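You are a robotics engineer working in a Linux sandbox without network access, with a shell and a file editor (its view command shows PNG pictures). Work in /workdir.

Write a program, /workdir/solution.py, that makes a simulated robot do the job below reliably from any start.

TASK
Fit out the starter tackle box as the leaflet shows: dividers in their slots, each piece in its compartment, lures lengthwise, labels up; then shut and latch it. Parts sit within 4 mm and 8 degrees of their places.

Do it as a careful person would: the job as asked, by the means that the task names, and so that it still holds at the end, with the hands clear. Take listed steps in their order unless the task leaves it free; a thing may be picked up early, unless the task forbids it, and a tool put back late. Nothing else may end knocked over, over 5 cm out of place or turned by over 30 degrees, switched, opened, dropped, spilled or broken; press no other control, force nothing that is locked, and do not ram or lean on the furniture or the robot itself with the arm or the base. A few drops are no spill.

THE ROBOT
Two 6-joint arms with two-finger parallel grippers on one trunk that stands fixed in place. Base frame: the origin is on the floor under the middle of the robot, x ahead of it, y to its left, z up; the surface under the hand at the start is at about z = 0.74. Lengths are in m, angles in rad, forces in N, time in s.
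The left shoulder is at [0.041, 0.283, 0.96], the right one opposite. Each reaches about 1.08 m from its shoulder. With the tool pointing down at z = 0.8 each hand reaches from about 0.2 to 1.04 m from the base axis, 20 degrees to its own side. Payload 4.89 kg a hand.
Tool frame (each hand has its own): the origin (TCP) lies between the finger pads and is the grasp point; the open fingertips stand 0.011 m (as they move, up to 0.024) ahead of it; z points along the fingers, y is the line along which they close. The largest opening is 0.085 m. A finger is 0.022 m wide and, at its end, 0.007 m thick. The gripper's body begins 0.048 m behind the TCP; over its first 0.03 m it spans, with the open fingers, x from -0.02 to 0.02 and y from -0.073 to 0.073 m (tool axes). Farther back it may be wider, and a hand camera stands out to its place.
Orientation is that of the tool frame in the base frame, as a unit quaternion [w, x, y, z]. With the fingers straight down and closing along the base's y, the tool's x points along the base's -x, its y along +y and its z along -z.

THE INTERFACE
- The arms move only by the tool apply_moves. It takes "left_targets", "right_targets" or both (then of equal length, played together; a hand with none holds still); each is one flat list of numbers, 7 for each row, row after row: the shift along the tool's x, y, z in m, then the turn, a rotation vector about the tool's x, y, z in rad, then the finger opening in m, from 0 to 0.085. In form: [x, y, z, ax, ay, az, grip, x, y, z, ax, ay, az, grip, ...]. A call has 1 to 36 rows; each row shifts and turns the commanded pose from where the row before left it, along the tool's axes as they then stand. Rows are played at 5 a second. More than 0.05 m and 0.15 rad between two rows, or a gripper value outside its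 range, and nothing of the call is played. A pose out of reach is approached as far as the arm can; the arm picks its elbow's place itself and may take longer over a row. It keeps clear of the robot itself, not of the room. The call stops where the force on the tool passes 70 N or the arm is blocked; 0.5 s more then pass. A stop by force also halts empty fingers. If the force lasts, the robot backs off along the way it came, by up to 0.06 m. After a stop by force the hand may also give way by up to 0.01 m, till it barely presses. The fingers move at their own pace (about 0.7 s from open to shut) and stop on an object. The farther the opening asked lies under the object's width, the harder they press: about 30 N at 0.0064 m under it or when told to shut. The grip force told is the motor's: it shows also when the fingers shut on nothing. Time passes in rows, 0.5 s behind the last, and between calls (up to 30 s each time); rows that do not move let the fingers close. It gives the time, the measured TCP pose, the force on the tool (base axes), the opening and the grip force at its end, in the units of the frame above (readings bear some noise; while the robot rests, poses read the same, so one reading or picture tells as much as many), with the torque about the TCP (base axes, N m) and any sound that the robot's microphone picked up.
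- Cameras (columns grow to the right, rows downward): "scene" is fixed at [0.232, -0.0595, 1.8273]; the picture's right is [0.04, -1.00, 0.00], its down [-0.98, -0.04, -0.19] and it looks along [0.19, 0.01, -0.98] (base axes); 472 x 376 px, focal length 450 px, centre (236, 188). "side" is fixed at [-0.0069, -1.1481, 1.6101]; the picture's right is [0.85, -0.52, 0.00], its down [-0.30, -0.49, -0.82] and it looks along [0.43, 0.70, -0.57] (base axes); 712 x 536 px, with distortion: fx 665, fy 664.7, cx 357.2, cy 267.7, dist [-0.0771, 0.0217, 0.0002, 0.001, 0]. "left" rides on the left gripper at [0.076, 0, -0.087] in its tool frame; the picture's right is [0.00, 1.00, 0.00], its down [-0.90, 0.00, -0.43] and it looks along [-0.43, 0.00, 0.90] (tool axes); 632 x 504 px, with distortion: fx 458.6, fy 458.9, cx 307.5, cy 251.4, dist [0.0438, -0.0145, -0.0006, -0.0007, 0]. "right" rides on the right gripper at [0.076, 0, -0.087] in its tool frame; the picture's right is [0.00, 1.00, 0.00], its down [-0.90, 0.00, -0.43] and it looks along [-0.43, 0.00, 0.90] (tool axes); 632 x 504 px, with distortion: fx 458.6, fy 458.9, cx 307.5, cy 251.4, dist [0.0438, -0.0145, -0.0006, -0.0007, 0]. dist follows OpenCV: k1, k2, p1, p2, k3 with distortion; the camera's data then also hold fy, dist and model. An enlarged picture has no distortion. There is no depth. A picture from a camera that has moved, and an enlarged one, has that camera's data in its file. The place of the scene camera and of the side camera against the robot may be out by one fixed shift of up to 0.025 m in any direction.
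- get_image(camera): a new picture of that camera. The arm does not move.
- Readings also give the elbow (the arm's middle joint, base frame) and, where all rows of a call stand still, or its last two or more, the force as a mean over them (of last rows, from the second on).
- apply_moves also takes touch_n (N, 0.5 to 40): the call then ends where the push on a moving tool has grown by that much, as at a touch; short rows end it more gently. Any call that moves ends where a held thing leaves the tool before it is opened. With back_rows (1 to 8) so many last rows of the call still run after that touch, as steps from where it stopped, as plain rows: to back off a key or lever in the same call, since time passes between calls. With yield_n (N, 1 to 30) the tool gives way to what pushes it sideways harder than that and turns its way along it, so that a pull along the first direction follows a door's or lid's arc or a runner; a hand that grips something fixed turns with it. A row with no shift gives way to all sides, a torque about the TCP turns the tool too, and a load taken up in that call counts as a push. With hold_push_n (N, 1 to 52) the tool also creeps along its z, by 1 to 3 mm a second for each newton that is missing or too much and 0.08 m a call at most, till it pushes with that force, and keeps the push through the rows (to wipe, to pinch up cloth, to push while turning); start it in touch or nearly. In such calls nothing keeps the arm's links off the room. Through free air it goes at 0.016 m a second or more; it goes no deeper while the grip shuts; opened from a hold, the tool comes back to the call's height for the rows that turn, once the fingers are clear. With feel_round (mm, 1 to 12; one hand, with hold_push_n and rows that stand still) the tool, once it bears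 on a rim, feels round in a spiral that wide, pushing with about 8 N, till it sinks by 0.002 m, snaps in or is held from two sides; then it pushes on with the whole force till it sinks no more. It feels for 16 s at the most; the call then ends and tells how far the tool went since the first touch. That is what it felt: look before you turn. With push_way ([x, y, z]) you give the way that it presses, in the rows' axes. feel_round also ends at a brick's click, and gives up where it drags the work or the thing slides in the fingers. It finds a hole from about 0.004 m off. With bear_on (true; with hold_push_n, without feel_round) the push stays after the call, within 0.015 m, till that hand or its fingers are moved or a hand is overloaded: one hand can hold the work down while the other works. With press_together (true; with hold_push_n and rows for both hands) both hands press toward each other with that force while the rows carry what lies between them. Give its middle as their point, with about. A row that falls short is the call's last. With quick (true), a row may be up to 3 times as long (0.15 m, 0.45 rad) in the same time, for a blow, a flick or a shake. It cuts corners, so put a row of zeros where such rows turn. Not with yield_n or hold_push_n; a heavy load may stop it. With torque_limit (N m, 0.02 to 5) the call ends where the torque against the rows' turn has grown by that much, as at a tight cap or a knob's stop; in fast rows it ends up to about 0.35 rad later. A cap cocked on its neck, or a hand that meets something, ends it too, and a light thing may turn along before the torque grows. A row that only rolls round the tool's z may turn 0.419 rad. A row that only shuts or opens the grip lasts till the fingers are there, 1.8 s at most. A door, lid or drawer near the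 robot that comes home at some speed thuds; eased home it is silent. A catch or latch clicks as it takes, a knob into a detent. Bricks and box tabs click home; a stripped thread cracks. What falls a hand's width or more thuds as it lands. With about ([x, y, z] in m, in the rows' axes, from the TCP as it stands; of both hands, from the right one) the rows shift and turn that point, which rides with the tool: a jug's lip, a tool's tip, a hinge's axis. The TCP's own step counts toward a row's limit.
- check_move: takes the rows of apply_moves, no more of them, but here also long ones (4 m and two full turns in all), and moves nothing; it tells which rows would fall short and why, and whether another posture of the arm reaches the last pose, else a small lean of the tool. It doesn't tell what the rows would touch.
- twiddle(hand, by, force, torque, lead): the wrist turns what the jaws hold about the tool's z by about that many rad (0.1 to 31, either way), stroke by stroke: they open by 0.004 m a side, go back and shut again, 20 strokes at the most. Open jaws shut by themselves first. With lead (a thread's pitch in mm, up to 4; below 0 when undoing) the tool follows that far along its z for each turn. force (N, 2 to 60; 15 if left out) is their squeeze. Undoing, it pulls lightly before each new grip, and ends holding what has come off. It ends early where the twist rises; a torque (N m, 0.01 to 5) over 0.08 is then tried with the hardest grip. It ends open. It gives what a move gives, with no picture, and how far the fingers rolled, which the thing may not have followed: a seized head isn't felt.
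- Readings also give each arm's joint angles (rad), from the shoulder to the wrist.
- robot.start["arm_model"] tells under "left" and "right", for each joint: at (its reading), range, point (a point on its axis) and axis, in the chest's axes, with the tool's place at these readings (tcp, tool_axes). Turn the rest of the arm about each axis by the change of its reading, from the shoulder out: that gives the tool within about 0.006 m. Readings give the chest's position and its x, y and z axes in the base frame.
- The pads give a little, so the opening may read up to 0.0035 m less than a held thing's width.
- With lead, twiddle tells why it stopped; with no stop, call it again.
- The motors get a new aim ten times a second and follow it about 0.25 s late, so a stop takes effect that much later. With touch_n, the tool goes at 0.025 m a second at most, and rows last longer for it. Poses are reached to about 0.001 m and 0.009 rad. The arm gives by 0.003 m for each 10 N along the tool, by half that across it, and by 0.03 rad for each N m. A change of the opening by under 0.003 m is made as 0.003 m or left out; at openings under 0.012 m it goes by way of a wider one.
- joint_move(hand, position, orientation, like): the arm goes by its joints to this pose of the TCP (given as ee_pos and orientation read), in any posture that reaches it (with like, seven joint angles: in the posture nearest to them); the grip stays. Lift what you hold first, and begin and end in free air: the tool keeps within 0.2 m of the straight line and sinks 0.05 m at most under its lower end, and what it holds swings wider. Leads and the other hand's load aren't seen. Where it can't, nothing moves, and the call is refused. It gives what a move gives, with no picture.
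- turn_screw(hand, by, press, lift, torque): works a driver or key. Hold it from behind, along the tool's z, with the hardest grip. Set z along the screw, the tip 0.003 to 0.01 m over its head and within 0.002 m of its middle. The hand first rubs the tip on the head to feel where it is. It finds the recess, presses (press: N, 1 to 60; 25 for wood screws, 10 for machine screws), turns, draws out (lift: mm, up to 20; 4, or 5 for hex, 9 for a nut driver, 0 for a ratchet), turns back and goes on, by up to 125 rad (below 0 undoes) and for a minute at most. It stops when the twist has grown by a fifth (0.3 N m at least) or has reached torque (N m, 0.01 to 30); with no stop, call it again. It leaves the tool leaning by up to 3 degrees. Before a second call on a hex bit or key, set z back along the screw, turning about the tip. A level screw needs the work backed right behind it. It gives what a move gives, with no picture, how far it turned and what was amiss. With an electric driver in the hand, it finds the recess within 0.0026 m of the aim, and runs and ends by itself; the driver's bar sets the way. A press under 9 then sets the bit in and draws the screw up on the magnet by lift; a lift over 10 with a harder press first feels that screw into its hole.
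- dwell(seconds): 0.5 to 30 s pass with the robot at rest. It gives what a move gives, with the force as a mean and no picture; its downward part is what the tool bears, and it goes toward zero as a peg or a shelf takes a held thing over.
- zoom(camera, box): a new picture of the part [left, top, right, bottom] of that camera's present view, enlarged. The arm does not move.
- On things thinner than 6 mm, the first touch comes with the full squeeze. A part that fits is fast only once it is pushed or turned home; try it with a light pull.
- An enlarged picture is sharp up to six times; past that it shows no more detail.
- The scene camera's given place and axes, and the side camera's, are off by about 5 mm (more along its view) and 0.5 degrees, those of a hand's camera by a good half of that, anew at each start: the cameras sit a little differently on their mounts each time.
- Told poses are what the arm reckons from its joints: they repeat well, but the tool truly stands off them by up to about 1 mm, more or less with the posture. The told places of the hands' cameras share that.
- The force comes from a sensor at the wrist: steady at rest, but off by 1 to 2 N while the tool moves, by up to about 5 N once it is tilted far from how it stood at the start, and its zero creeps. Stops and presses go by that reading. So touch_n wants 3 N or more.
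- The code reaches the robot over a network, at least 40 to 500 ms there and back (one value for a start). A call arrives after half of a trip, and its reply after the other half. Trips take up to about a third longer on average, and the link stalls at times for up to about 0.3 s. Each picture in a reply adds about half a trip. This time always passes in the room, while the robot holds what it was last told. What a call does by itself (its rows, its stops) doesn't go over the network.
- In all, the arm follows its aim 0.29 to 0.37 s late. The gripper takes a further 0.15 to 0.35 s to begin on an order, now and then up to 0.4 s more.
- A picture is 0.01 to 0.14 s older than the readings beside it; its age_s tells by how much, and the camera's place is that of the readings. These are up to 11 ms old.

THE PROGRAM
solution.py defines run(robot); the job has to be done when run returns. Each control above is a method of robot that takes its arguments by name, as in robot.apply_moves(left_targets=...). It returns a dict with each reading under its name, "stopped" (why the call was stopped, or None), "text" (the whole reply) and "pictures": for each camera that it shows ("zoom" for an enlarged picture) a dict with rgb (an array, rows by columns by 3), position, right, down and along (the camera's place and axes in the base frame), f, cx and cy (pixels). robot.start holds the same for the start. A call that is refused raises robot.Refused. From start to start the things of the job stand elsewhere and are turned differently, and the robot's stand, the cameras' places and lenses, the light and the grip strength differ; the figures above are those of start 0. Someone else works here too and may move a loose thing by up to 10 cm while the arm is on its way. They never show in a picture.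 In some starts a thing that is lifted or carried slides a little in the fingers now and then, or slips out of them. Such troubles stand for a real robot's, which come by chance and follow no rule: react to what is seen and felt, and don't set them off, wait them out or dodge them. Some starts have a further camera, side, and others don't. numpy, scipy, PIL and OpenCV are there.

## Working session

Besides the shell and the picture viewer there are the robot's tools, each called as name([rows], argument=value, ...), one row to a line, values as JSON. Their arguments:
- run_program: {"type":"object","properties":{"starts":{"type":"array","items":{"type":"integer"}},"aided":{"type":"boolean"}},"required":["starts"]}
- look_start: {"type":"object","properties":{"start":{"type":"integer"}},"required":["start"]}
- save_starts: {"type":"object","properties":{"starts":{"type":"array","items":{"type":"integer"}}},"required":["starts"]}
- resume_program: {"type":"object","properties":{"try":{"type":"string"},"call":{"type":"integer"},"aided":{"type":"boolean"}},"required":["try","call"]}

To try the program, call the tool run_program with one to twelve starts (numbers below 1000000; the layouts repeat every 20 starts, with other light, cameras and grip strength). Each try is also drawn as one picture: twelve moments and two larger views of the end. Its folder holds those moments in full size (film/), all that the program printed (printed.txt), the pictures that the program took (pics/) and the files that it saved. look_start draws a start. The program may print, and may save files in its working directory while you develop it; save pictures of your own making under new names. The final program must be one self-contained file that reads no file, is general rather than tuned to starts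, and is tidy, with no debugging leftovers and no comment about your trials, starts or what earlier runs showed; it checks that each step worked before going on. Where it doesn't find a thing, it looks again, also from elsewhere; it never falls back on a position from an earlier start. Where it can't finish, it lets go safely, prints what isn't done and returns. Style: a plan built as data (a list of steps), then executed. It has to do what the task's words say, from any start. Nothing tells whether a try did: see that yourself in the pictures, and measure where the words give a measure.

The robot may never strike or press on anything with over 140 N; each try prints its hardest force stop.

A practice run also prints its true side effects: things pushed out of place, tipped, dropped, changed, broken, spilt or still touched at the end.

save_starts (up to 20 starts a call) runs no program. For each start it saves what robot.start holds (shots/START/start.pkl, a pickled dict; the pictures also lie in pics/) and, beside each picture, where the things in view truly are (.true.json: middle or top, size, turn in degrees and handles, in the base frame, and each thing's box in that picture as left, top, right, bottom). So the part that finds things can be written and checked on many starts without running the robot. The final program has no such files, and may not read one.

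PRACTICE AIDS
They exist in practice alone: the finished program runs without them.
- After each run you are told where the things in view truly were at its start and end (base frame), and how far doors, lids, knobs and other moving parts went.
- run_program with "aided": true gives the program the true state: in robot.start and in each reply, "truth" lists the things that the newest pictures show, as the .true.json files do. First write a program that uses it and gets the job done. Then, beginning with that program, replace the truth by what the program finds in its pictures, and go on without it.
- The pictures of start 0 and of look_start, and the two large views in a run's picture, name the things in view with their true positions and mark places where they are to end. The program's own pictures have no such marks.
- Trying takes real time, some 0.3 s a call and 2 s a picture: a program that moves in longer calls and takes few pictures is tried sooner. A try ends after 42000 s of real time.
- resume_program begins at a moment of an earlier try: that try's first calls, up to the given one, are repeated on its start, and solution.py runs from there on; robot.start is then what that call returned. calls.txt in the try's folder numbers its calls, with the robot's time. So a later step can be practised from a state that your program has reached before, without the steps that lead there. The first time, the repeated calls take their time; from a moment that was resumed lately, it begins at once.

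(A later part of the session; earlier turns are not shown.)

View /workdir/v/a.png

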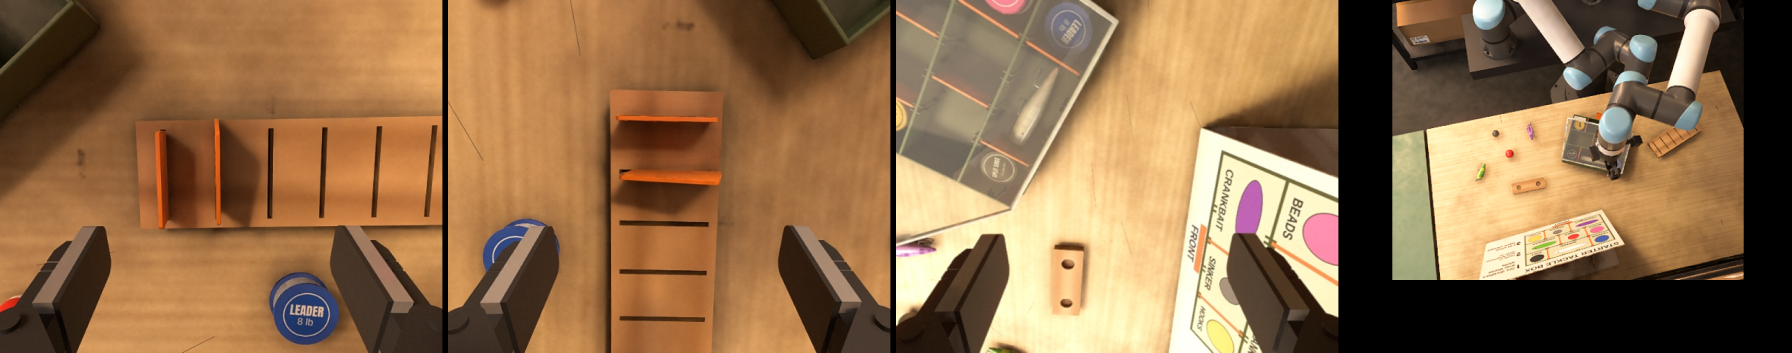

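```bash
cd /workdir; ls; wc -l src/*.py dev/*.py; cat src/00_head.py src/10_kin.py
```

```text
dev
events.txt
pics
runs
shots
solution.py
src
start0
tools.py
v
   192 src/00_head.py
   139 src/10_kin.py
   132 src/20_picture.py
   117 src/22_box.py
    99 src/24_survey.py
   160 src/26_close.py
   146 src/30_motion.py
   112 src/35_poses.py
   234 src/40_bench.py
   137 src/42_lid.py
   307 src/44_job.py
    55 src/50_plan.py
    85 dev/a1.py
    67 dev/a2.py
    24 dev/c1.py
    10 dev/c2.py
    35 dev/common.py
    20 dev/e1.py
    13 dev/ev.py
    11 dev/head.py
    36 dev/l1.py
     5 dev/l2.py
    32 dev/l3.py
    28 dev/m1.py
     6 dev/mk_close.py
    23 dev/p1.py
    33 dev/p2.py
    50 dev/p3.py
    29 dev/p4.py
    22 dev/t1.py
    22 dev/t_box.py
    16 dev/t_cal.py
    23 dev/t_close.py
    28 dev/t_col.py
    22 dev/t_dim.py
    25 dev/t_fork.py
    15 dev/t_kin.py
    10 dev/t_lid.py
    18 dev/t_plan.py
    23 dev/t_put.py
    22 dev/t_survey.py
     9 dev/v1.py
    14 dev/x.py
    42 dev/xlib.py
  2648 total
"""Fit out the starter tackle box as its leaflet shows, then shut and latch it.

The job is the list PLAN at the end of the file. Everything is found with the
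hand cameras, which are calibrated on the box before the work begins.

A tool pose is six numbers: x, y, z, lean about the base's x and y, and yaw.
Box axes: u to the right, v from the latch to the hinge, z up from the table.
"""
from collections import namedtuple
from itertools import product

import cv2
import numpy as np
from scipy import ndimage
from scipy.optimize import least_squares
from scipy.spatial.transform import Rotation

HANDS = ("left", "right")
TABLE = 0.74
TABLE_DEPTH = 0.69

# The box.
BOX_HALF = np.array([0.1125, 0.093])
RIM, FLOOR, WALL = 0.040, 0.004, 0.003
CHANNELS = {"front": -0.061, "middle": 0.0, "back": 0.061}
SLOTS = {1: -0.05475, 2: -0.01825, 3: 0.01825, 4: 0.05475}
HINGE = np.array([0.094, 0.042])
TAB_LENGTH, TAB_U = 0.199, 0.070
LID_OPEN = np.radians(136)
LATCH_HINGE = np.array([-0.096, 0.014])

# The leaflet on its stand, and the coloured marks on it (colour, depth behind
# the foot edge, offset to the left of its middle, height).
LEAFLET_WIDTH, LEAFLET_HEIGHT, LEAFLET_LEAN = 0.42, 0.305, np.radians(30)
LEAFLET_MARKS = (("blue", 0.113, 0.157, 0.201), ("pink", 0.077, 0.158, 0.137),
                 ("purple", 0.040, 0.139, 0.075), ("red", 0.077, 0.080, 0.138),
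                 ("green", 0.077, -0.015, 0.137), ("yellow", 0.040, -0.041, 0.075))

# The rack of dividers, and a wooden bar that is only in the way.
RACK_HALF, RACK_PITCH, RACK_TOP, RACK_FLOOR = np.array([0.102, 0.035]), 0.034, 0.016, 0.005
BAR_HALF = np.array([0.060, 0.0175])

# The parts. A lure's width includes its hooks, and `hold` is how far toward its head the
# fingers take it so that they miss the ribs of unused slots. A tin's label bears a `ring`.
Part = namedtuple("Part", "kind colours length width height hold ring", defaults=[0.0, 0.0])
PIECES = {
    "leader spool": Part("tin", ("blue",), 0.044, 0.044, 0.018, ring=0.0154),
    "bead jar": Part("tin", ("pink",), 0.042, 0.042, 0.029, ring=0.0144),
    "hook tin": Part("tin", ("yellow",), 0.042, 0.042, 0.020, ring=0.0162),
    "green crankbait": Part("lure", ("green",), 0.073, 0.0275, 0.016, hold=0.0055),
    "purple crankbait": Part("lure", ("purple",), 0.073, 0.0275, 0.016, hold=-0.0055),
    "split shot tin": Part("tin", ("dark",), 0.042, 0.042, 0.020, ring=0.0162),
    "popper": Part("lure", ("white",), 0.092, 0.0256, 0.019),
    "bobber": Part("ball", ("red", "white"), 0.030, 0.030, 0.030),
    "sinker": Part("ball", ("dark",), 0.025, 0.025, 0.025),
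}
DIVIDER = Part("divider", ("orange",), 0.057, 0.002, 0.035)
LID = Part("lid", ("white",), *2 * BOX_HALF, 0.004)
DIVIDERS = [f"divider {number}" for number in range(1, 7)]
PARTS = {**PIECES, **dict.fromkeys(DIVIDERS, DIVIDER)}

# A lure's body, by the lure's length: places along it and half widths there, in mm.
LURE_BODIES = {0.073: ((-36.5, -33, -23, -10, 3, 18, 25.5, 28.5), (1.2, 2.7, 5, 8, 10.5, 9.5, 5.5, 2.5)),
               0.092: ((-46, -41, -20, 8, 27, 44, 46), (1.3, 2.9, 6.3, 9.7, 9.3, 8, 7))}
LURE_AXIS = 0.0035

# Ranges of hue (degrees), saturation and lightness, with the table's colour as the standard.
COLOURS = {
    "wood": ((45, 80), (0.22, 0.52), (-0.9, 0.6)),
    "rack": ((30, 67), (0.47, 9), (-9, -0.15)),
    "orange": ((32, 68), (0.75, 9), (-9, 9)),
    "olive": ((82, 135), (0.15, 0.70), (-9, -0.45)),
    "yellow": ((74, 91), (0.70, 9), (-9, 9)),
    "green": ((91, 145), (0.70, 9), (-1.2, 9)),
    "blue": ((205, 265), (0.18, 9), (-9, 9)),
    "purple": ((280, 322), (0.22, 9), (-9, 9)),
    "pink": ((323, 348), (0.25, 9), (-9, 9)),
    "red": ((352, 385), (0.60, 9), (-9, 9)),
    "dark": ((-999, 999), (-1, 0.19), (-9, -0.20)),
    "white": ((-999, 999), (-1, 0.19), (-0.15, 9)),
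}
# Typical tints: log red over green, and log green over blue.
TINTS = {"orange": (0.6, 1.0), "yellow": (0.2, 1.4), "green": (-0.3, 1.1), "blue": (-0.3, -0.6),
         "purple": (0.4, -0.5), "pink": (0.8, -0.4), "red": (1.4, 0.3), "dark": (0.03, 0.0), "white": (0.0, 0.0)}
NEUTRAL = np.array([-0.15, -0.30])


class Trouble(Exception):
    """A step did not work out as planned."""


# ---------------------------------------------------------------- geometry

def wrap(angle):
    return (angle + np.pi) % (2 * np.pi) - np.pi


def unit(angle):
    return np.stack([np.cos(angle), np.sin(angle)], -1)


def turn(vector):
    return Rotation.from_rotvec(np.array(vector, float)).as_matrix()


def spin(yaw):
    return turn([0, 0, yaw])


class Frame:
    """A place and a heading on the table, or on something `level` above it. Pitch and
    roll are for things that have fallen over."""

    def __init__(self, x, y, yaw, level=0.0, pitch=0.0, roll=0.0):
        self.xy, self.yaw, self.level = np.array([x, y], float), float(yaw), level
        self.origin = np.array([x, y, TABLE + level])
        self.axes = Rotation.from_euler("ZYX", [yaw, pitch, roll]).as_matrix()

    def world(self, points):
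        return self.origin + np.asarray(points, float) @ self.axes.T

    def local(self, points):
        return (np.asarray(points, float) - self.origin) @ self.axes

    def shifted(self, du, dv, dyaw=0.0, up=0.0):
        return Frame(*self.world([du, dv, 0])[:2], self.yaw + dyaw, self.level + up)

    def covers(self, points, half):
        return (abs(self.local(points)[..., :2]) < half).all(-1)

    @property
    def upright(self):
        return self.axes[2, 2] > 0.9


def frame_of(origin, axes):
    yaw, pitch, roll = Rotation.from_matrix(axes).as_euler("ZYX")
    return Frame(*origin[:2], yaw, origin[2] - TABLE, pitch, roll)


def centre_of(part, frame):
    return frame.world([0, 0, part.height / 2])


def frame_about(part, centre, axes):
    return frame_of(centre - axes[:, 2] * part.height / 2, axes)


def pose(point, yaw, lean=(0.0, 0.0)):
    """Tool pose; the wrist leans toward the level vector `lean`, by its length in rad."""
    return np.array([*point, -lean[1], lean[0], yaw], float)


def tool_axes(poses):
    poses = np.asarray(poses, float)
    zero = np.zeros(poses.shape[:-1])
    lean = turn(np.stack([poses[..., 3], poses[..., 4], zero], -1))
    return lean @ turn(np.stack([zero, zero, poses[..., 5]], -1)) * [-1, 1, -1]


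def pose_of(point, axes):
    up = -axes[:, 2]
    tilt = np.arctan2(np.hypot(up[0], up[1]), up[2])
    lean = tilt * unit(np.arctan2(up[1], up[0]))
    level = turn([lean[1], -lean[0], 0]) @ axes
    return pose(point, np.arctan2(-level[1, 0], -level[0, 0]), lean)


def moved(tool, shift):
    return tool + np.r_[shift, 0, 0, 0]


def backed(tool, distance):
    """The pose drawn back along its fingers."""
    return moved(tool, -distance * tool_axes(tool)[:, 2])


def finger_tip(opening):
    """How far the fingertips stand ahead of the TCP."""
    return 0.0237 - 0.0127 * (opening / 0.085) ** 2.8


def between(waypoints, step=0.048, swing=0.145):
    """Poses along straight lines through the waypoints, the first one left out."""
    poses = []
    for a, b in zip(waypoints, waypoints[1:]):
        size = max(np.linalg.norm((b - a)[:3]) / step, np.linalg.norm((b - a)[3:]) / swing)
        count = int(np.ceil(size - 1e-6))
        poses += [a + (b - a) * k / count for k in range(1, count + 1)]
    return np.array(poses or [waypoints[-1]])


# ---------------------------------------------------------------- reach and clearance

Block = namedtuple("Block", "name centre axes half")

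BASE = np.array([0.06, -0.42, 0.96])
UPPER_ARM, FOREARM, WRIST_SIDE, WRIST_AHEAD, TOOL_LENGTH = 0.425, 0.392, 0.134, 0.100, 0.242
CAMERA_AT = np.array([0.076, 0.0, -0.087])
CAMERA_PITCH = np.arctan2(0.43, 0.90)
ROLL_LIMIT = 2.95


def mirror(hand):
    return np.array([1.0, 1.0 if hand == "right" else -1.0, 1.0])


def arm_shape(hand, poses):
    """For tool poses: the room left to the arm's limits (rad), the wrist's roll,
    and balls (x, y, z, radius) that cover the links."""
    flip = mirror(hand)
    axes = tool_axes(poses) * flip[:, None]
    x, z = axes[..., 0], axes[..., 2]
    wrist = poses[:, :3] * flip - TOOL_LENGTH * z - BASE
    span = np.maximum(np.hypot(wrist[:, 0], wrist[:, 1]), WRIST_SIDE)
    pan = np.arctan2(wrist[:, 1], wrist[:, 0]) - np.arcsin(WRIST_SIDE / span)
    out = np.c_[unit(pan), np.zeros(len(pan))]
    side = np.cross([0, 0, 1], out)
    ahead = np.cross(z, side)
    square = np.linalg.norm(ahead, axis=1)
    ahead /= square[:, None] + 1e-9
    knuckle = wrist - WRIST_AHEAD * ahead
    far, high = (knuckle * out).sum(1), knuckle[:, 2]
    bend = np.arccos(np.clip((far ** 2 + high ** 2 - UPPER_ARM ** 2 - FOREARM ** 2)
                             / (2 * UPPER_ARM * FOREARM), -1, 1))
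    lift = np.arctan2(far, high) - np.arctan2(FOREARM * np.sin(bend),
                                              UPPER_ARM + FOREARM * np.cos(bend))
    elbow = UPPER_ARM * (np.sin(lift)[:, None] * out + np.cos(lift)[:, None] * [0, 0, 1])
    roll = np.arctan2((np.cross(-ahead, x) * z).sum(1), (-ahead * x).sum(1))
    room = np.min([bend - 0.30, 2.75 - bend, ROLL_LIMIT - abs(roll), square - 0.35,
                   (span - 0.22) * 5], axis=0)
    links = [(0.138 * side, elbow + 0.138 * side, 0.070, 7),
             (elbow, knuckle - 0.127 * side, 0.058, 9),
             (knuckle - 0.127 * side, knuckle + 0.010 * side, 0.053, 4),
             (knuckle - 0.010 * ahead, wrist, 0.053, 4)]
    balls = [np.c_[(BASE + a + (b - a) * t) * flip, np.full(len(a), radius)]
             for a, b, radius, count in links for t in np.linspace(0, 1, count)]
    return room, roll, np.stack(balls, 1)


def hand_shape(opening):
    """Balls (x, y, z, radius) in the tool frame that cover the gripper and its camera."""
    half, tip = opening / 2, finger_tip(opening)
    balls = [(0, 0, -0.085, 0.038), (0.079, 0, -0.097, 0.030), (0.052, 0, -0.115, 0.022),
             (-0.044, 0, -0.096, 0.030)]
    balls += [(0, 0, z, 0.043) for z in (-0.125, -0.160, -0.195)]
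    balls += [(0, 0, z, 0.052) for z in (-0.230, -0.265)]
    for s in (-1, 1):
        knuckle = np.array([0, s * (half + 0.019), tip - 0.052, 0.013])
        crank = np.array([0, s * 0.056, -0.064 - 0.28 * opening, 0.016])
        balls += [knuckle + (crank - knuckle) * t for t in (0, 0.35, 0.7, 1)]
        balls += [(x, s * (half + 0.004), tip - z, 0.0045)
                  for x in (-0.007, 0.007) for z in (0.0045, 0.013, 0.021, 0.031)]
        balls += [(0, s * (half + 0.007), tip - z, 0.007) for z in (0.011, 0.021, 0.031)]
    return np.array(balls)


def placed(balls, poses):
    centres = poses[:, None, :3] + np.einsum("nij,kj->nki", tool_axes(poses), balls[:, :3])
    return np.dstack([centres, np.broadcast_to(balls[:, 3], centres.shape[:2])])


def gap_to_block(balls, block):
    over = abs((balls[..., :3] - block.centre) @ block.axes) - block.half
    distance = np.linalg.norm(np.maximum(over, 0), axis=-1) + np.minimum(over.max(-1), 0)
    return (distance - balls[..., 3]).min(-1)


def gap_between(balls, others):
    distance = np.linalg.norm(balls[..., None, :3] - others[..., None, :, :3], axis=-1)
    return (distance - balls[..., None, 3] - others[..., None, :, 3]).min((-1, -2))


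def unwound(hand, tool):
    """The same pose with its yaw counted so that the wrist need not pass its stop."""
    flip = mirror(hand)[1]
    roll = arm_shape(hand, tool[None])[1][0]
    heading = flip * (np.arctan2(flip * tool[1] - BASE[1], tool[0] - BASE[0]) - 0.25 - roll)
    return np.r_[tool[:5], heading + wrap(tool[5] - heading)]


def looking_at(point, distance, yaw, pitch=0.0):
    """The pose that aims the hand's camera at a point, `pitch` off the vertical."""
    tool = pose([0, 0, 0], yaw, (CAMERA_PITCH - pitch) * unit(yaw))
    axes = tool_axes(tool)
    along = axes @ [-np.sin(CAMERA_PITCH), 0, np.cos(CAMERA_PITCH)]
    return moved(tool, np.asarray(point) - distance * along - axes @ CAMERA_AT)


def upright_block(name, frame, low, high):
    low, high = np.array(low), np.array(high)
    return Block(name, frame.world((low + high) / 2), frame.axes, (high - low) / 2)


def lid_point(angle, u, along, above=0.0):
    """Box coordinates of a point `along` from the hinge and `above` the lid's middle plane."""
    c, s = np.cos(angle), np.sin(angle)
    return np.array([u, HINGE[0] - along * c + above * s, HINGE[1] + along * s + above * c])


def box_blocks(box, lid_angle):
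    return [upright_block("box", box, [*-BOX_HALF - 0.002, 0], [*BOX_HALF + 0.002, RIM]),
            upright_block("latch", box, [-0.030, -0.129, 0], [0.030, -0.09, 0.032]),
            Block("lid", box.world(lid_point(lid_angle, 0, TAB_LENGTH / 2 + 0.008)),
                  box.axes @ turn([-lid_angle, 0, 0]), np.array([0.113, TAB_LENGTH / 2 - 0.008, 0.004]))]


def wall_blocks(box):
    """The box's walls one by one, for fingers that reach inside."""
    half_u, half_v = BOX_HALF - WALL / 2
    walls = [([-half_u, v], [half_u, v]) for v in (-half_v, -0.0305, 0.0305, half_v)]
    walls += [([u, -half_v], [u, half_v]) for u in (-half_u, half_u)]
    return [upright_block("wall", box, [*np.array(a) - WALL / 2, 0], [*np.array(b) + WALL / 2, RIM])
            for a, b in walls]


def leaflet_blocks(leaflet):
    """The sloping sheet, and the stand behind it in steps."""
    half, slope = LEAFLET_WIDTH / 2, turn([0, LEAFLET_LEAN, 0])
    sheet = Block("leaflet", leaflet.world(slope @ [0.004, 0, LEAFLET_HEIGHT / 2]), leaflet.axes @ slope,
                  np.array([0.006, half, LEAFLET_HEIGHT / 2]))
    return [sheet] + [upright_block("leaflet", leaflet, [z * np.tan(LEAFLET_LEAN), -half, 0], [0.17, half, z])
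                      for z in (0.04, 0.10, 0.18, 0.26)]


def room_blocks(near_edge):
    room, far_edge = Frame(0, 0, 0), near_edge + TABLE_DEPTH
    return [upright_block("table", room, [near_edge, -2, -0.5], [2, 2, 0]),
            upright_block("shelf", room, [far_edge, -2, -0.5], [3, 2, 2])]
```

```bash
cd /workdir; cat src/20_picture.py src/22_box.py
```

```text
# ---------------------------------------------------------------- pictures

class Picture:
    """A hand camera's picture. `fix` corrects the camera's told place: a shift and a
    turn in its own axes. The hand itself, and what it holds, is masked out."""

    def __init__(self, data, tool, opening, fix=np.zeros(6), load=np.zeros((0, 4)), table=None):
        self.data, self.tool = data, tool
        self.told = np.array(data["position"]), np.c_[data["right"], data["down"], data["along"]]
        self.lens = np.array(data.get("dist", np.zeros(5)), float)
        self.focal = np.array([data["f"], data.get("fy", data["f"])])
        self.middle = np.array([data["cx"], data["cy"]])
        self.logs = np.log(cv2.GaussianBlur(data["rgb"].astype(np.float32), (0, 0), 0.7) + 6)
        self.correct(np.zeros(6))
        self.free = np.ones(self.logs.shape[:2], np.float32)
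        self.hide(np.r_[finger_outline(opening), load])
        self.correct(fix)
        self.table = table_colour(self.logs[::4, ::4][self.free[::4, ::4] > 0], table)

    def correct(self, fix):
        self.position = self.told[0] + self.told[1] @ fix[:3]
        self.axes = self.told[1] @ turn(fix[3:])

    def hide(self, balls):
        for ball in placed(balls, self.tool[None])[0]:
            depth = (ball[:3] - self.position) @ self.axes[:, 2]
            if depth > 0.03:
                u, v = self.project(ball[:3])
                radius = 1.15 * self.focal[0] * ball[3] / depth
                cv2.circle(self.free, (int(u), int(v)), int(radius) + 2, 0, -1)

    def cover(self, block):
        """Masks out what a block hides."""
        lattice = np.array(list(product(np.linspace(-1, 1, 9), repeat=3)))
        points = block.centre + (lattice * block.half) @ block.axes.T
        points = points[(points - self.position) @ self.axes[:, 2] > 0.02]
        if len(points):
            hull = cv2.convexHull(np.round(self.project(points)).astype(np.int32))
            cv2.fillConvexPoly(self.free, hull, 0)

    def project(self, points):
        seen = (np.asarray(points) - self.position) @ self.axes
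        x, y = np.moveaxis(seen[..., :2] / np.maximum(seen[..., 2:], 1e-3), -1, 0)
        k1, k2, p1, p2, k3 = self.lens
        r = np.minimum(x * x + y * y, 1.5)
        gain = 1 + r * (k1 + r * (k2 + r * k3))
        bent = np.stack([x * gain + 2 * p1 * x * y + p2 * (r + 2 * x * x),
                         y * gain + 2 * p2 * x * y + p1 * (r + 2 * y * y)], -1)
        return self.middle + self.focal * bent

    def rays(self, pixels):
        matrix = np.array([[self.focal[0], 0, self.middle[0]], [0, self.focal[1], self.middle[1]],
                           [0, 0, 1]])
        flat = cv2.undistortPoints(np.array(pixels, float).reshape(-1, 1, 2), matrix, self.lens)
        return np.c_[flat[:, 0], np.ones(len(flat))] @ self.axes.T

    def slide(self, points, z):
        """Where the lines of sight through the points cross the level z."""
        sight = np.asarray(points) - self.position
        return self.position + sight * ((z - self.position[2]) / sight[..., 2])[..., None]

    def sample(self, points):
        """Log colours at the points, and whether each one is in view."""
        pixels = self.project(points).astype(np.float32)
        shape = pixels.shape[:-1]
        pixels = np.resize(pixels, (-(-pixels.size // 1024), 512, 2))
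        colours = cv2.remap(self.logs, pixels, None, cv2.INTER_LINEAR, borderMode=cv2.BORDER_REPLICATE)
        free = cv2.remap(self.free, pixels, None, cv2.INTER_LINEAR)
        count = int(np.prod(shape))
        return (colours.reshape(-1, 3)[:count].reshape(*shape, 3),
                free.ravel()[:count].reshape(shape) > 0.99)

    def tints(self, points):
        """Tint and lightness at the points, and whether each one is in view."""
        colours, free = self.sample(points)
        colours = colours - self.table
        return -np.diff(colours, axis=-1) - NEUTRAL, colours.mean(-1), free

    def tones(self, points):
        """Hue, saturation and lightness at the points, and whether each one is in view."""
        tint, light, free = self.tints(points)
        a, b = np.moveaxis(tint, -1, 0)
        return (np.degrees(np.arctan2(b, a)), np.hypot(a, b), light), free


def table_colour(logs, usual=None):
    """The log colour of the wood among the pixels; `usual` where little of it shows."""
    warm, yellow = (-np.diff(logs, axis=1)).T
    light = logs.mean(1)
    wood = ((warm + yellow > 0.4) & (warm > 0.1) & (warm < 0.5) & (yellow < 0.8)
            & (light > np.percentile(light, 95) - 0.7))
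    if wood.mean() < 0.08:
        return np.median(logs, 0) if usual is None else usual
    return np.median(logs[wood], 0)


def likeness(tones, *colours):
    """From 0 to 1, how well the tones fit one of the named colours."""
    best = 0.0
    for ranges in (COLOURS[colour] for colour in colours):
        middle = np.mean(ranges[0])
        values = ((tones[0] - middle + 180) % 360 - 180 + middle, *tones[1:])
        fit = 1.0
        for value, (low, high), soft in zip(values, ranges, (8, 0.08, 0.2)):
            fit = fit * np.clip(0.5 + np.minimum(value - low, high - value) / soft, 0, 1)
        best = np.maximum(best, fit)
    return best.astype(np.float32)


def finger_outline(opening):
    """Balls that hide the fingers from the hand's own camera."""
    half, tip = opening / 2, finger_tip(opening)
    balls = [(x, s * (half + 0.004), tip - z, 0.0065) for s in (-1, 1)
             for x in (-0.008, 0, 0.008) for z in np.arange(0.003, 0.04, 0.005)]
    balls += [(0.004, s * (half + y), tip - z, 0.011) for s in (-1, 1)
              for y, z in ((0.007, 0.028), (0.010, 0.040), (0.022, 0.044), (0.028, 0.054))]
    return np.array(balls)


def grid(half_u, half_v, step, z):
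    """Points of a level raster; the first index runs along u, the second along v."""
    u, v = (np.arange(-round(half / step), round(half / step) + 1) * step
            for half in (half_u, half_v))
    return np.stack(np.broadcast_arrays(u[:, None], v[None], z), -1)


def peak_offset(values, index):
    """Where between the samples a peak lies."""
    a, b, c = values[index - 1:index + 2]
    return 0.5 * (a - c) / min(a - 2 * b + c, -1e-9)


# ---------------------------------------------------------------- seeing the box

def rim_edges():
    """Short pieces of the rim's edges: u, v, the normal away from the wall, and whether
    the edge is part of the box's outline."""
    half_u, half_v = BOX_HALF
    edges = []
    for u in (-0.101, -0.091, -0.081, -0.070, -0.0415, -0.0315, -0.005):
        for x, s in product((u, -u), (-1, 1)):
            edges += [(x, v + s * WALL / 2, 0, s, False) for v in (-0.0305, 0.0305)]
            edges.append((x, s * (half_v - WALL), 0, -s, False))
            if s < 0 or abs(x) < 0.04:
                edges.append((x, s * half_v, 0, s, True))
    for v, shift, s in product(CHANNELS.values(), (-0.020, -0.010, 0, 0.010, 0.020), (-1, 1)):
        edges += [(s * (half_u - WALL), v + shift, -s, 0, False), (s * half_u, v + shift, s, 0, True)]
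    edges = np.array(edges, float)
    level = np.zeros(len(edges))
    return np.c_[edges[:, :2], level + RIM], np.c_[edges[:, 2:4], level], edges[:, 4] > 0


RIM_POINTS, RIM_NORMALS, RIM_OUTER = rim_edges()


def trace_rim(picture, box, search=0.012, scales=(1.0,)):
    """Finds the rim's edges near where `box` puts them: (edge numbers, pixels, weights)."""
    step = 0.0002
    offsets = np.arange(-search - 0.012, search + 0.012, step)
    tangents = np.cross(RIM_NORMALS, [0, 0, 1])
    points = (RIM_POINTS[:, None, None] + offsets[:, None, None] * RIM_NORMALS[:, None, None]
              + np.linspace(-0.004, 0.004, 11)[:, None] * tangents[:, None, None])
    colours, free = picture.sample(box.world(points))
    slopes = ndimage.gaussian_filter1d(colours.mean(2), 1.5, axis=1, order=1) * 5
    outline = 1.5 * (slopes[..., 0] - slopes[..., 1]) + 0.5 * slopes[..., 1]
    response = np.where(RIM_OUTER[:, None], outline, -slopes[..., 1])
    facing = ((box.local(picture.position) - RIM_POINTS) * RIM_NORMALS).sum(1) > -0.003
    visible = ndimage.minimum_filter1d(free.all(2), 9, axis=1) & ~(RIM_OUTER & facing)[:, None]
    response = np.where(visible, response, 0)
    soft = ndimage.gaussian_filter1d(np.clip(response, -0.1, 0.25), 1.5, axis=1)

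    lever = (np.cross([0, 0, 1], RIM_POINTS) * RIM_NORMALS).sum(1)
    radial = (RIM_POINTS * RIM_NORMALS).sum(1)
    shifts = np.arange(-search, search, step)
    number = np.arange(len(lever))
    best = (-np.inf, None)
    for yaw, scale in product(np.arange(-0.07, 0.071, 0.005), scales):
        expected = yaw * lever + (scale - 1) * radial
        total = 0
        for axis in (0, 1):
            tried = expected + shifts[:, None] * RIM_NORMALS[:, axis]
            index = np.clip(np.round((tried - offsets[0]) / step).astype(int), 0, len(offsets) - 1)
            scores = soft[number, index] @ abs(RIM_NORMALS[:, axis])
            expected = expected + shifts[scores.argmax()] * RIM_NORMALS[:, axis]
            total += scores.max()
        if total > best[0]:
            best = total, expected

    found, places, weights = [], [], []
    for k, centre in enumerate(np.round((best[1] - offsets[0]) / step).astype(int)):
        if 6 <= centre < len(offsets) - 6 and visible[k, centre - 6:centre + 7].all():
            index = centre - 5 + response[k, centre - 5:centre + 6].argmax()
            if abs(index - centre) < 5 and response[k, index] > 0.06:
                offset = offsets[index] + step * peak_offset(response[k], index)
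                found.append(k)
                places.append(RIM_POINTS[k] + offset * RIM_NORMALS[k])
                weights.append(min(1.0, response[k, index] / 0.25))
    pixels = picture.project(box.world(np.reshape(places, (-1, 3))))
    return np.array(found, int), pixels, np.array(weights)


def rim_errors(picture, trace, box):
    found, pixels, _ = trace
    seen = box.local(picture.slide(picture.position + picture.rays(pixels), TABLE + RIM))
    return ((seen - RIM_POINTS[found]) * RIM_NORMALS[found]).sum(1)


def fit_box(picture, box, search=0.012):
    """The box's pose from a picture that shows enough of its rim, else None."""
    for reach in (search, 0.003):
        trace = trace_rim(picture, box, reach)
        if len(trace[0]) < 20:
            return None
        fit = least_squares(lambda p: rim_errors(picture, trace, box.shifted(*p)) * trace[2] / 3e-4,
                            np.zeros(3), loss="cauchy", x_scale=[1e-3, 1e-3, 1e-2])
        box = box.shifted(*fit.x)
    good = trace[0][abs(rim_errors(picture, trace, box)) < 0.0006]
    across, along = (abs(RIM_NORMALS[good, :2]) > 0).sum(0)
    return box if across >= 5 and along >= 16 and len(good) > 0.6 * len(trace[0]) else None


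def calibrate(pictures, box):
    """One camera's correction and the box's pose, from views of the box all round.
    Also gives the share of the edges that agree with them."""
    fix = np.zeros(6)
    spread = np.r_[0.004, 0.004, 0.006, [0.007] * 3]
    for search, scales in ((0.016, np.arange(0.94, 1.061, 0.005)), (0.006, (0.99, 0.995, 1, 1.005, 1.01)),
                           (0.003, (1.0,))):
        traces = [trace_rim(picture, box, search, scales) for picture in pictures]
        views = [(p, trace) for p, trace in zip(pictures, traces) if len(trace[0]) >= 20]
        if len(views) < 3:
            return fix, box, 0.0

        def errors(values):
            for picture in pictures:
                picture.correct(values[:6])
            return np.concatenate([rim_errors(picture, trace, box.shifted(*values[6:]))
                                   for picture, trace in views])

        weights = np.concatenate([trace[2] for _, trace in views]) / 4e-4
        values = np.r_[fix, 0, 0, 0]
        for loss in ("soft_l1", "cauchy"):
            values = least_squares(lambda p: np.r_[errors(p) * weights, p[:6] / spread], values,
                                   loss=loss, x_scale=np.r_[spread, 0.004, 0.004, 0.02]).x
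        agreeing = np.mean(abs(errors(values)) < 0.0007)
        fix, box = values[:6], box.shifted(*values[6:])
    return fix, box, agreeing
```

```bash
cd /workdir; cat src/24_survey.py src/26_close.py
```

```text
# ---------------------------------------------------------------- finding things from afar

class Chart:
    """Several pictures laid together as a plan of the table."""

    def __init__(self, pictures, centre=(0.65, -0.05), half=(0.50, 0.75), step=0.003):
        self.pictures, self.step = pictures, step
        self.points = Frame(*centre, 0).world(grid(*half, step, 0))
        self.wanted = np.ones(self.points.shape[:2], bool)
        self.levels = {}

    def layer(self, colours, height):
        """How much of the colours shows at a height, and how well each place is seen."""
        if height not in self.levels:
            self.levels[height] = [p.tones(self.points + [0, 0, height]) for p in self.pictures]
        views = self.levels[height]
        count = sum(free.astype(np.float32) for _, free in views)
        total = sum(likeness(tones, *np.atleast_1d(colours)) * free for tones, free in views)
        return total / np.maximum(count, 1), np.minimum(count, 1)

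    def match(self, model, yaws=(0.0,)):
        """The best place for a model, and its score. The model is a list of
        (colour, height, points, weight); unseen points count for nothing."""
        layers = [self.layer(colour, height) for colour, height, _, _ in model]
        best = (None, -np.inf)
        for yaw in yaws:
            score = 0
            for (share, _), (_, _, points, weight) in zip(layers, model):
                cells = np.round(points @ spin(yaw)[:2, :2].T / self.step).astype(int)
                reach = abs(cells).max()
                kernel = np.zeros((2 * reach + 1,) * 2, np.float32)
                np.add.at(kernel, tuple((cells + reach).T), weight / len(cells))
                score = score + cv2.filter2D(share, -1, kernel, borderType=cv2.BORDER_CONSTANT)
            score = np.where(self.wanted, score, -1)
            index = np.unravel_index(score.argmax(), score.shape)
            if score[index] > best[1]:
                best = Frame(*self.points[index][:2], yaw), float(score[index])
        return best

    def rule_out(self, frame, half):
        self.wanted &= ~Frame(*frame.xy, frame.yaw).covers(self.points, half)


def patch(half_u, half_v, centre=(0.0, 0.0)):
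    return grid(half_u, half_v, 0.001, 0)[..., :2].reshape(-1, 2) + centre


def oval_band(half_u, half_v, inner, outer):
    """Points between two ovals, `inner` and `outer` wider than the given one."""
    points = patch(half_u + outer, half_v + outer)
    inside = [np.hypot(*(points / (np.array([half_u, half_v]) + max(more, 1e-4 - half_v))).T) <= 1
              for more in (inner, outer)]
    return points[inside[1] & ~inside[0]]


def frame_band(half, inner, outer):
    points = patch(*(half + outer))
    return points[(abs(points) > half + inner).any(1)]


def find_table(chart):
    """The middle of the table top, and half its size."""
    wood, seen = chart.layer("wood", 0.0)
    x, y = chart.points[:, 0, 0], chart.points[0, :, 1]
    middle = abs(y) < 0.45
    near = x[np.argmax(wood[:, middle].sum(1) > 0.4 * np.maximum(seen[:, middle].sum(1), 20))]
    front = (x > near) & (x < near + 0.3)
    across = y[wood[front].mean(0) > 0.3]
    centre, half = np.array([[near + TABLE_DEPTH / 2, (across.max() + across.min()) / 2],
                             [TABLE_DEPTH / 2, np.ptp(across) / 2]])
    return Frame(*centre, 0), half


def find_leaflet(chart):
    model = [(colour, z, patch(0.008, 0.014, (x, y)), 1 / len(LEAFLET_MARKS))
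             for colour, x, y, z in LEAFLET_MARKS]
    return chart.match(model, np.arange(-0.8, 0.8, 0.02))


def find_box(chart, yaws=np.arange(-np.pi, np.pi, 0.05)):
    model = [("olive", RIM, patch(*BOX_HALF), 0.7), ("olive", RIM, frame_band(BOX_HALF, 0.004, 0.03), -0.7),
             ("orange", 0.02, patch(0.025, 0.012, (0, -0.113)), 0.3)]
    return chart.match(model, yaws)


def find_wooden(chart, half):
    """The rack or the bar, whose wood is redder than the table's."""
    model = [("rack", 0.015, patch(*half), 1.0), ("rack", 0.015, frame_band(half, 0.005, 0.02), -1.0),
             ("wood", 0.015, patch(*half), -1.0)]
    return chart.match(model, np.arange(-np.pi, 0, 0.04))


def find_part(chart, part):
    half = np.array([part.length, part.width]) * ((0.42, 0.36) if part.kind == "lure" else 0.5)
    model = [(part.colours, 0.015, oval_band(*half, -1, -0.001), 1.0),
             (part.colours, 0.015, oval_band(*half, 0.006, 0.016), -1.5)]
    return chart.match(model, np.arange(0, np.pi, 0.15) if part.kind == "lure" else (0.0,))


# ---------------------------------------------------------------- fitting a part closely

# The least rating, and the least share of its colour, by which a part is recognised.
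LEAST_FIT = {"tin": (0.3, 0.2), "lure": (0.45, 0.4), "ball": (0.25, 0.3), "divider": (0.4, 0.65)}


def circle(radius, count=24):
    return radius * unit(np.arange(count) * 2 * np.pi / count)


def surface(part):
    """Points on a part's outside (a lure's without its hooks and lip), in its own frame."""
    half = np.array([part.length, part.width, part.height]) / 2
    if part.kind == "divider":
        points = np.array(list(product((-1, 1), repeat=3))) * half
    elif part.kind == "tin":
        points = np.array([[x, y, z] for x, y in circle(half[0]) for z in (-half[2], half[2])])
    elif part.kind == "ball":
        points = half * [[x, y, np.sin(up)] for up in np.linspace(-1.5, 1.5, 21) for x, y in circle(np.cos(up))]
    else:
        places, radii = np.array(LURE_BODIES[part.length]) / 1000
        points = np.array([[x, y + LURE_AXIS, z * half[2] / radii.max()]
                           for x, radius in zip(places, radii) for y, z in circle(radius, 16)])
    return points + [0, 0, half[2]]


def silhouette(picture, points, count=56):
    """Evenly spread points of a convex body's outline, and the outward directions there."""
    pixels = picture.project(points).astype(np.float32)
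    corners = cv2.convexHull(pixels, returnPoints=False).ravel()
    corners = np.r_[corners, corners[0]]
    run = np.r_[0, np.cumsum(np.linalg.norm(np.diff(pixels[corners], axis=0), axis=1))]
    spots = (np.arange(count) + 0.5) * run[-1] / count
    outline = np.stack([np.interp(spots, run, points[corners, axis]) for axis in range(3)], -1)
    sides = np.diff(points[corners], axis=0)[np.clip(np.searchsorted(run, spots) - 1, 0, len(run) - 2)]
    outward = np.cross(sides, outline - picture.position)
    return outline, outward / (np.linalg.norm(outward, axis=1, keepdims=True) + 1e-12)


def displaced(points, centre, changes):
    """The points under each of several shifts and turns about the centre."""
    spun = np.einsum("nij,...j->n...i", turn(changes[:, 3:]), points - centre)
    return centre + spun + changes[:, :3].reshape(-1, *[1] * (points.ndim - 1), 3)


def seen_mean(values, free, least=0.6):
    """The mean over what is in view, lowered if that is less than the share `least`."""
    return (values * free).sum(-1) / np.maximum(free.sum(-1), least * free.shape[-1])


def rate_outline(picture, part, frame, changes, reach):
    """For each change of the pose, from -1 to 1: does the part's colour end at its outline?"""
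    outline, outward = silhouette(picture, frame.world(surface(part)))
    depth = min(reach, 0.4 * part.width)
    probes = outline + np.array([-depth, reach])[:, None, None] * outward
    tint, _, free = picture.tints(displaced(probes, centre_of(part, frame), changes))
    off = np.min([np.linalg.norm(tint - TINTS[colour], axis=-1) for colour in part.colours], axis=0)
    step = (off[:, 1] - off[:, 0]) / (off[:, 1] + off[:, 0] + 0.15)
    return seen_mean(np.clip(step / 0.4, -1, 1), free.all(1))


def rate_label(picture, part, frame, changes, _):
    """For each change of the pose, from -1 to 1: does the label's ring show?"""
    probes = frame.world([np.c_[circle(part.ring + more, 40), np.full(40, part.height)]
                          for more in (0, -0.0011, 0.0011)])
    _, light, free = picture.tints(displaced(probes, centre_of(part, frame), changes))
    light = -light if "yellow" in part.colours else light
    return seen_mean(np.clip((light[:, 0] - light[:, 1:].max(1)) / 0.25, -0.3, 1), free.all(1))


def rate_border(picture, part, frame, changes, reach):
    """For each change of the pose, from -1 to 1: does the lid's white border show?"""
    corners = np.array([[-1, 1], [-1, -1], [1, -1], [1, 1]]) * (BOX_HALF - 0.002)
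    corners = frame.world(np.c_[corners, np.full(4, 0.75 * part.height)])
    sides = np.repeat(np.diff(corners, axis=0), 16, axis=0)
    border = np.repeat(corners[:3], 16, axis=0) + sides * np.tile(np.linspace(0.03, 0.97, 16), 3)[:, None]
    across = np.cross(sides, border - picture.position)
    across *= (0.003 + reach) / np.linalg.norm(across, axis=1, keepdims=True)
    probes = border + np.array([0, -1, 1])[:, None, None] * across
    tint, light, free = picture.tints(displaced(probes, centre_of(part, frame), changes))
    white = light - np.linalg.norm(tint, axis=-1)
    rating = np.clip((white[:, 0] - np.maximum(white[:, 1:].max(1), -0.9)) / 0.25, -0.3, 1)
    return seen_mean(rating, free.all(1), 0.25)


def fit_part(pictures, part, frame, spread, rate=rate_outline):
    """The pose near `frame` that fits the pictures best, and its rating. `spread` bounds
    the search: shifts along and turns about the base's axes."""
    chance, spread = np.random.default_rng(0), np.array(spread, float)
    for count in (2500, 600, 400, 300, 200, 200):
        changes = chance.uniform(-1, 1, (count, 6)) * spread
        changes[0] = 0
        reach = np.clip(0.4 * spread[0], 0.0008, 0.003)
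        ratings = np.mean([rate(picture, part, frame, changes, reach) for picture in pictures], axis=0)
        best = changes[np.argsort(-ratings)[:1 if count > 200 else 4]].mean(0)
        frame = frame_about(part, centre_of(part, frame) + best[:3], turn(best[3:]) @ frame.axes)
        spread /= 2.2
    return frame, ratings.max()


def reversed_lure(frame):
    """The pose of a lure whose body lies on the same line with its head the other way."""
    return frame.shifted(0, 2 * LURE_AXIS, np.pi)


def colour_share(picture, part, frame):
    """How much of what shows of the part has its colour."""
    centre = centre_of(part, frame)
    outline, _ = silhouette(picture, frame.world(surface(part)))
    tones, free = picture.tones(np.concatenate([centre + (outline - centre) * k for k in (0.5, 0.7)]))
    return seen_mean(likeness(tones, *part.colours), free)


def fit_upright(pictures, part, frame, reach):
    """Fits a part that stands or lies the right way up: its pose and the rating."""
    spread = [reach, reach, 0, 0, 0, {"lure": 25 * reach, "divider": 12 * reach}.get(part.kind, 0)]
    starts = [frame, reversed_lure(frame)] if part.kind == "lure" else [frame]
    rate = rate_label if part.kind == "tin" else rate_outline
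    return max((fit_part(pictures, part, start, spread, rate) for start in starts), key=lambda fit: fit[1])




def recognise(pictures, part, frame, reach):
    """The pose of a part that is the right way up within reach of `frame`, else None."""
    frame, rating = fit_upright(pictures, part, frame, reach)
    share = np.mean([colour_share(picture, part, frame) for picture in pictures])
    least_rating, least_share = LEAST_FIT[part.kind]
    return frame if rating > least_rating and share > least_share else None


def lid_frame(box, angle):
    centre = box.world(lid_point(angle, 0, HINGE[0]))
    return frame_about(LID, centre, box.axes @ turn([-angle, 0, 0]))


def lid_rating(picture, box, angle):
    """How well the lid shows at about that angle."""
    spread = [0.004, 0.004, 0.004, 0.04, 0.04, 0.04]
    return fit_part([picture], LID, lid_frame(box, angle), spread, rate_border)[1]


def fit_shut_box(picture, box, reach):
    """The shut box's pose from its lid, else None."""
    lid, rating = fit_part([picture], LID, lid_frame(box, 0.0), [reach, reach, 0, 0, 0, 4 * reach], rate_border)
    return Frame(*lid.xy, lid.yaw) if rating > 0.6 else None


def shows(picture, colour, points):
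    """The share of the points that have the colour."""
    tones, free = picture.tones(points)
    return seen_mean(likeness(tones, colour), free)


def is_latched(picture, box):
    hook, flap = (box.world(grid(0.02, 0.001, 0.001, z).reshape(-1, 3) + [0, v, 0])
                  for v, z in ((-0.091, 0.047), (-0.119, 0.018)))
    return shows(picture, "orange", hook) > 0.5 > shows(picture, "orange", flap)
```

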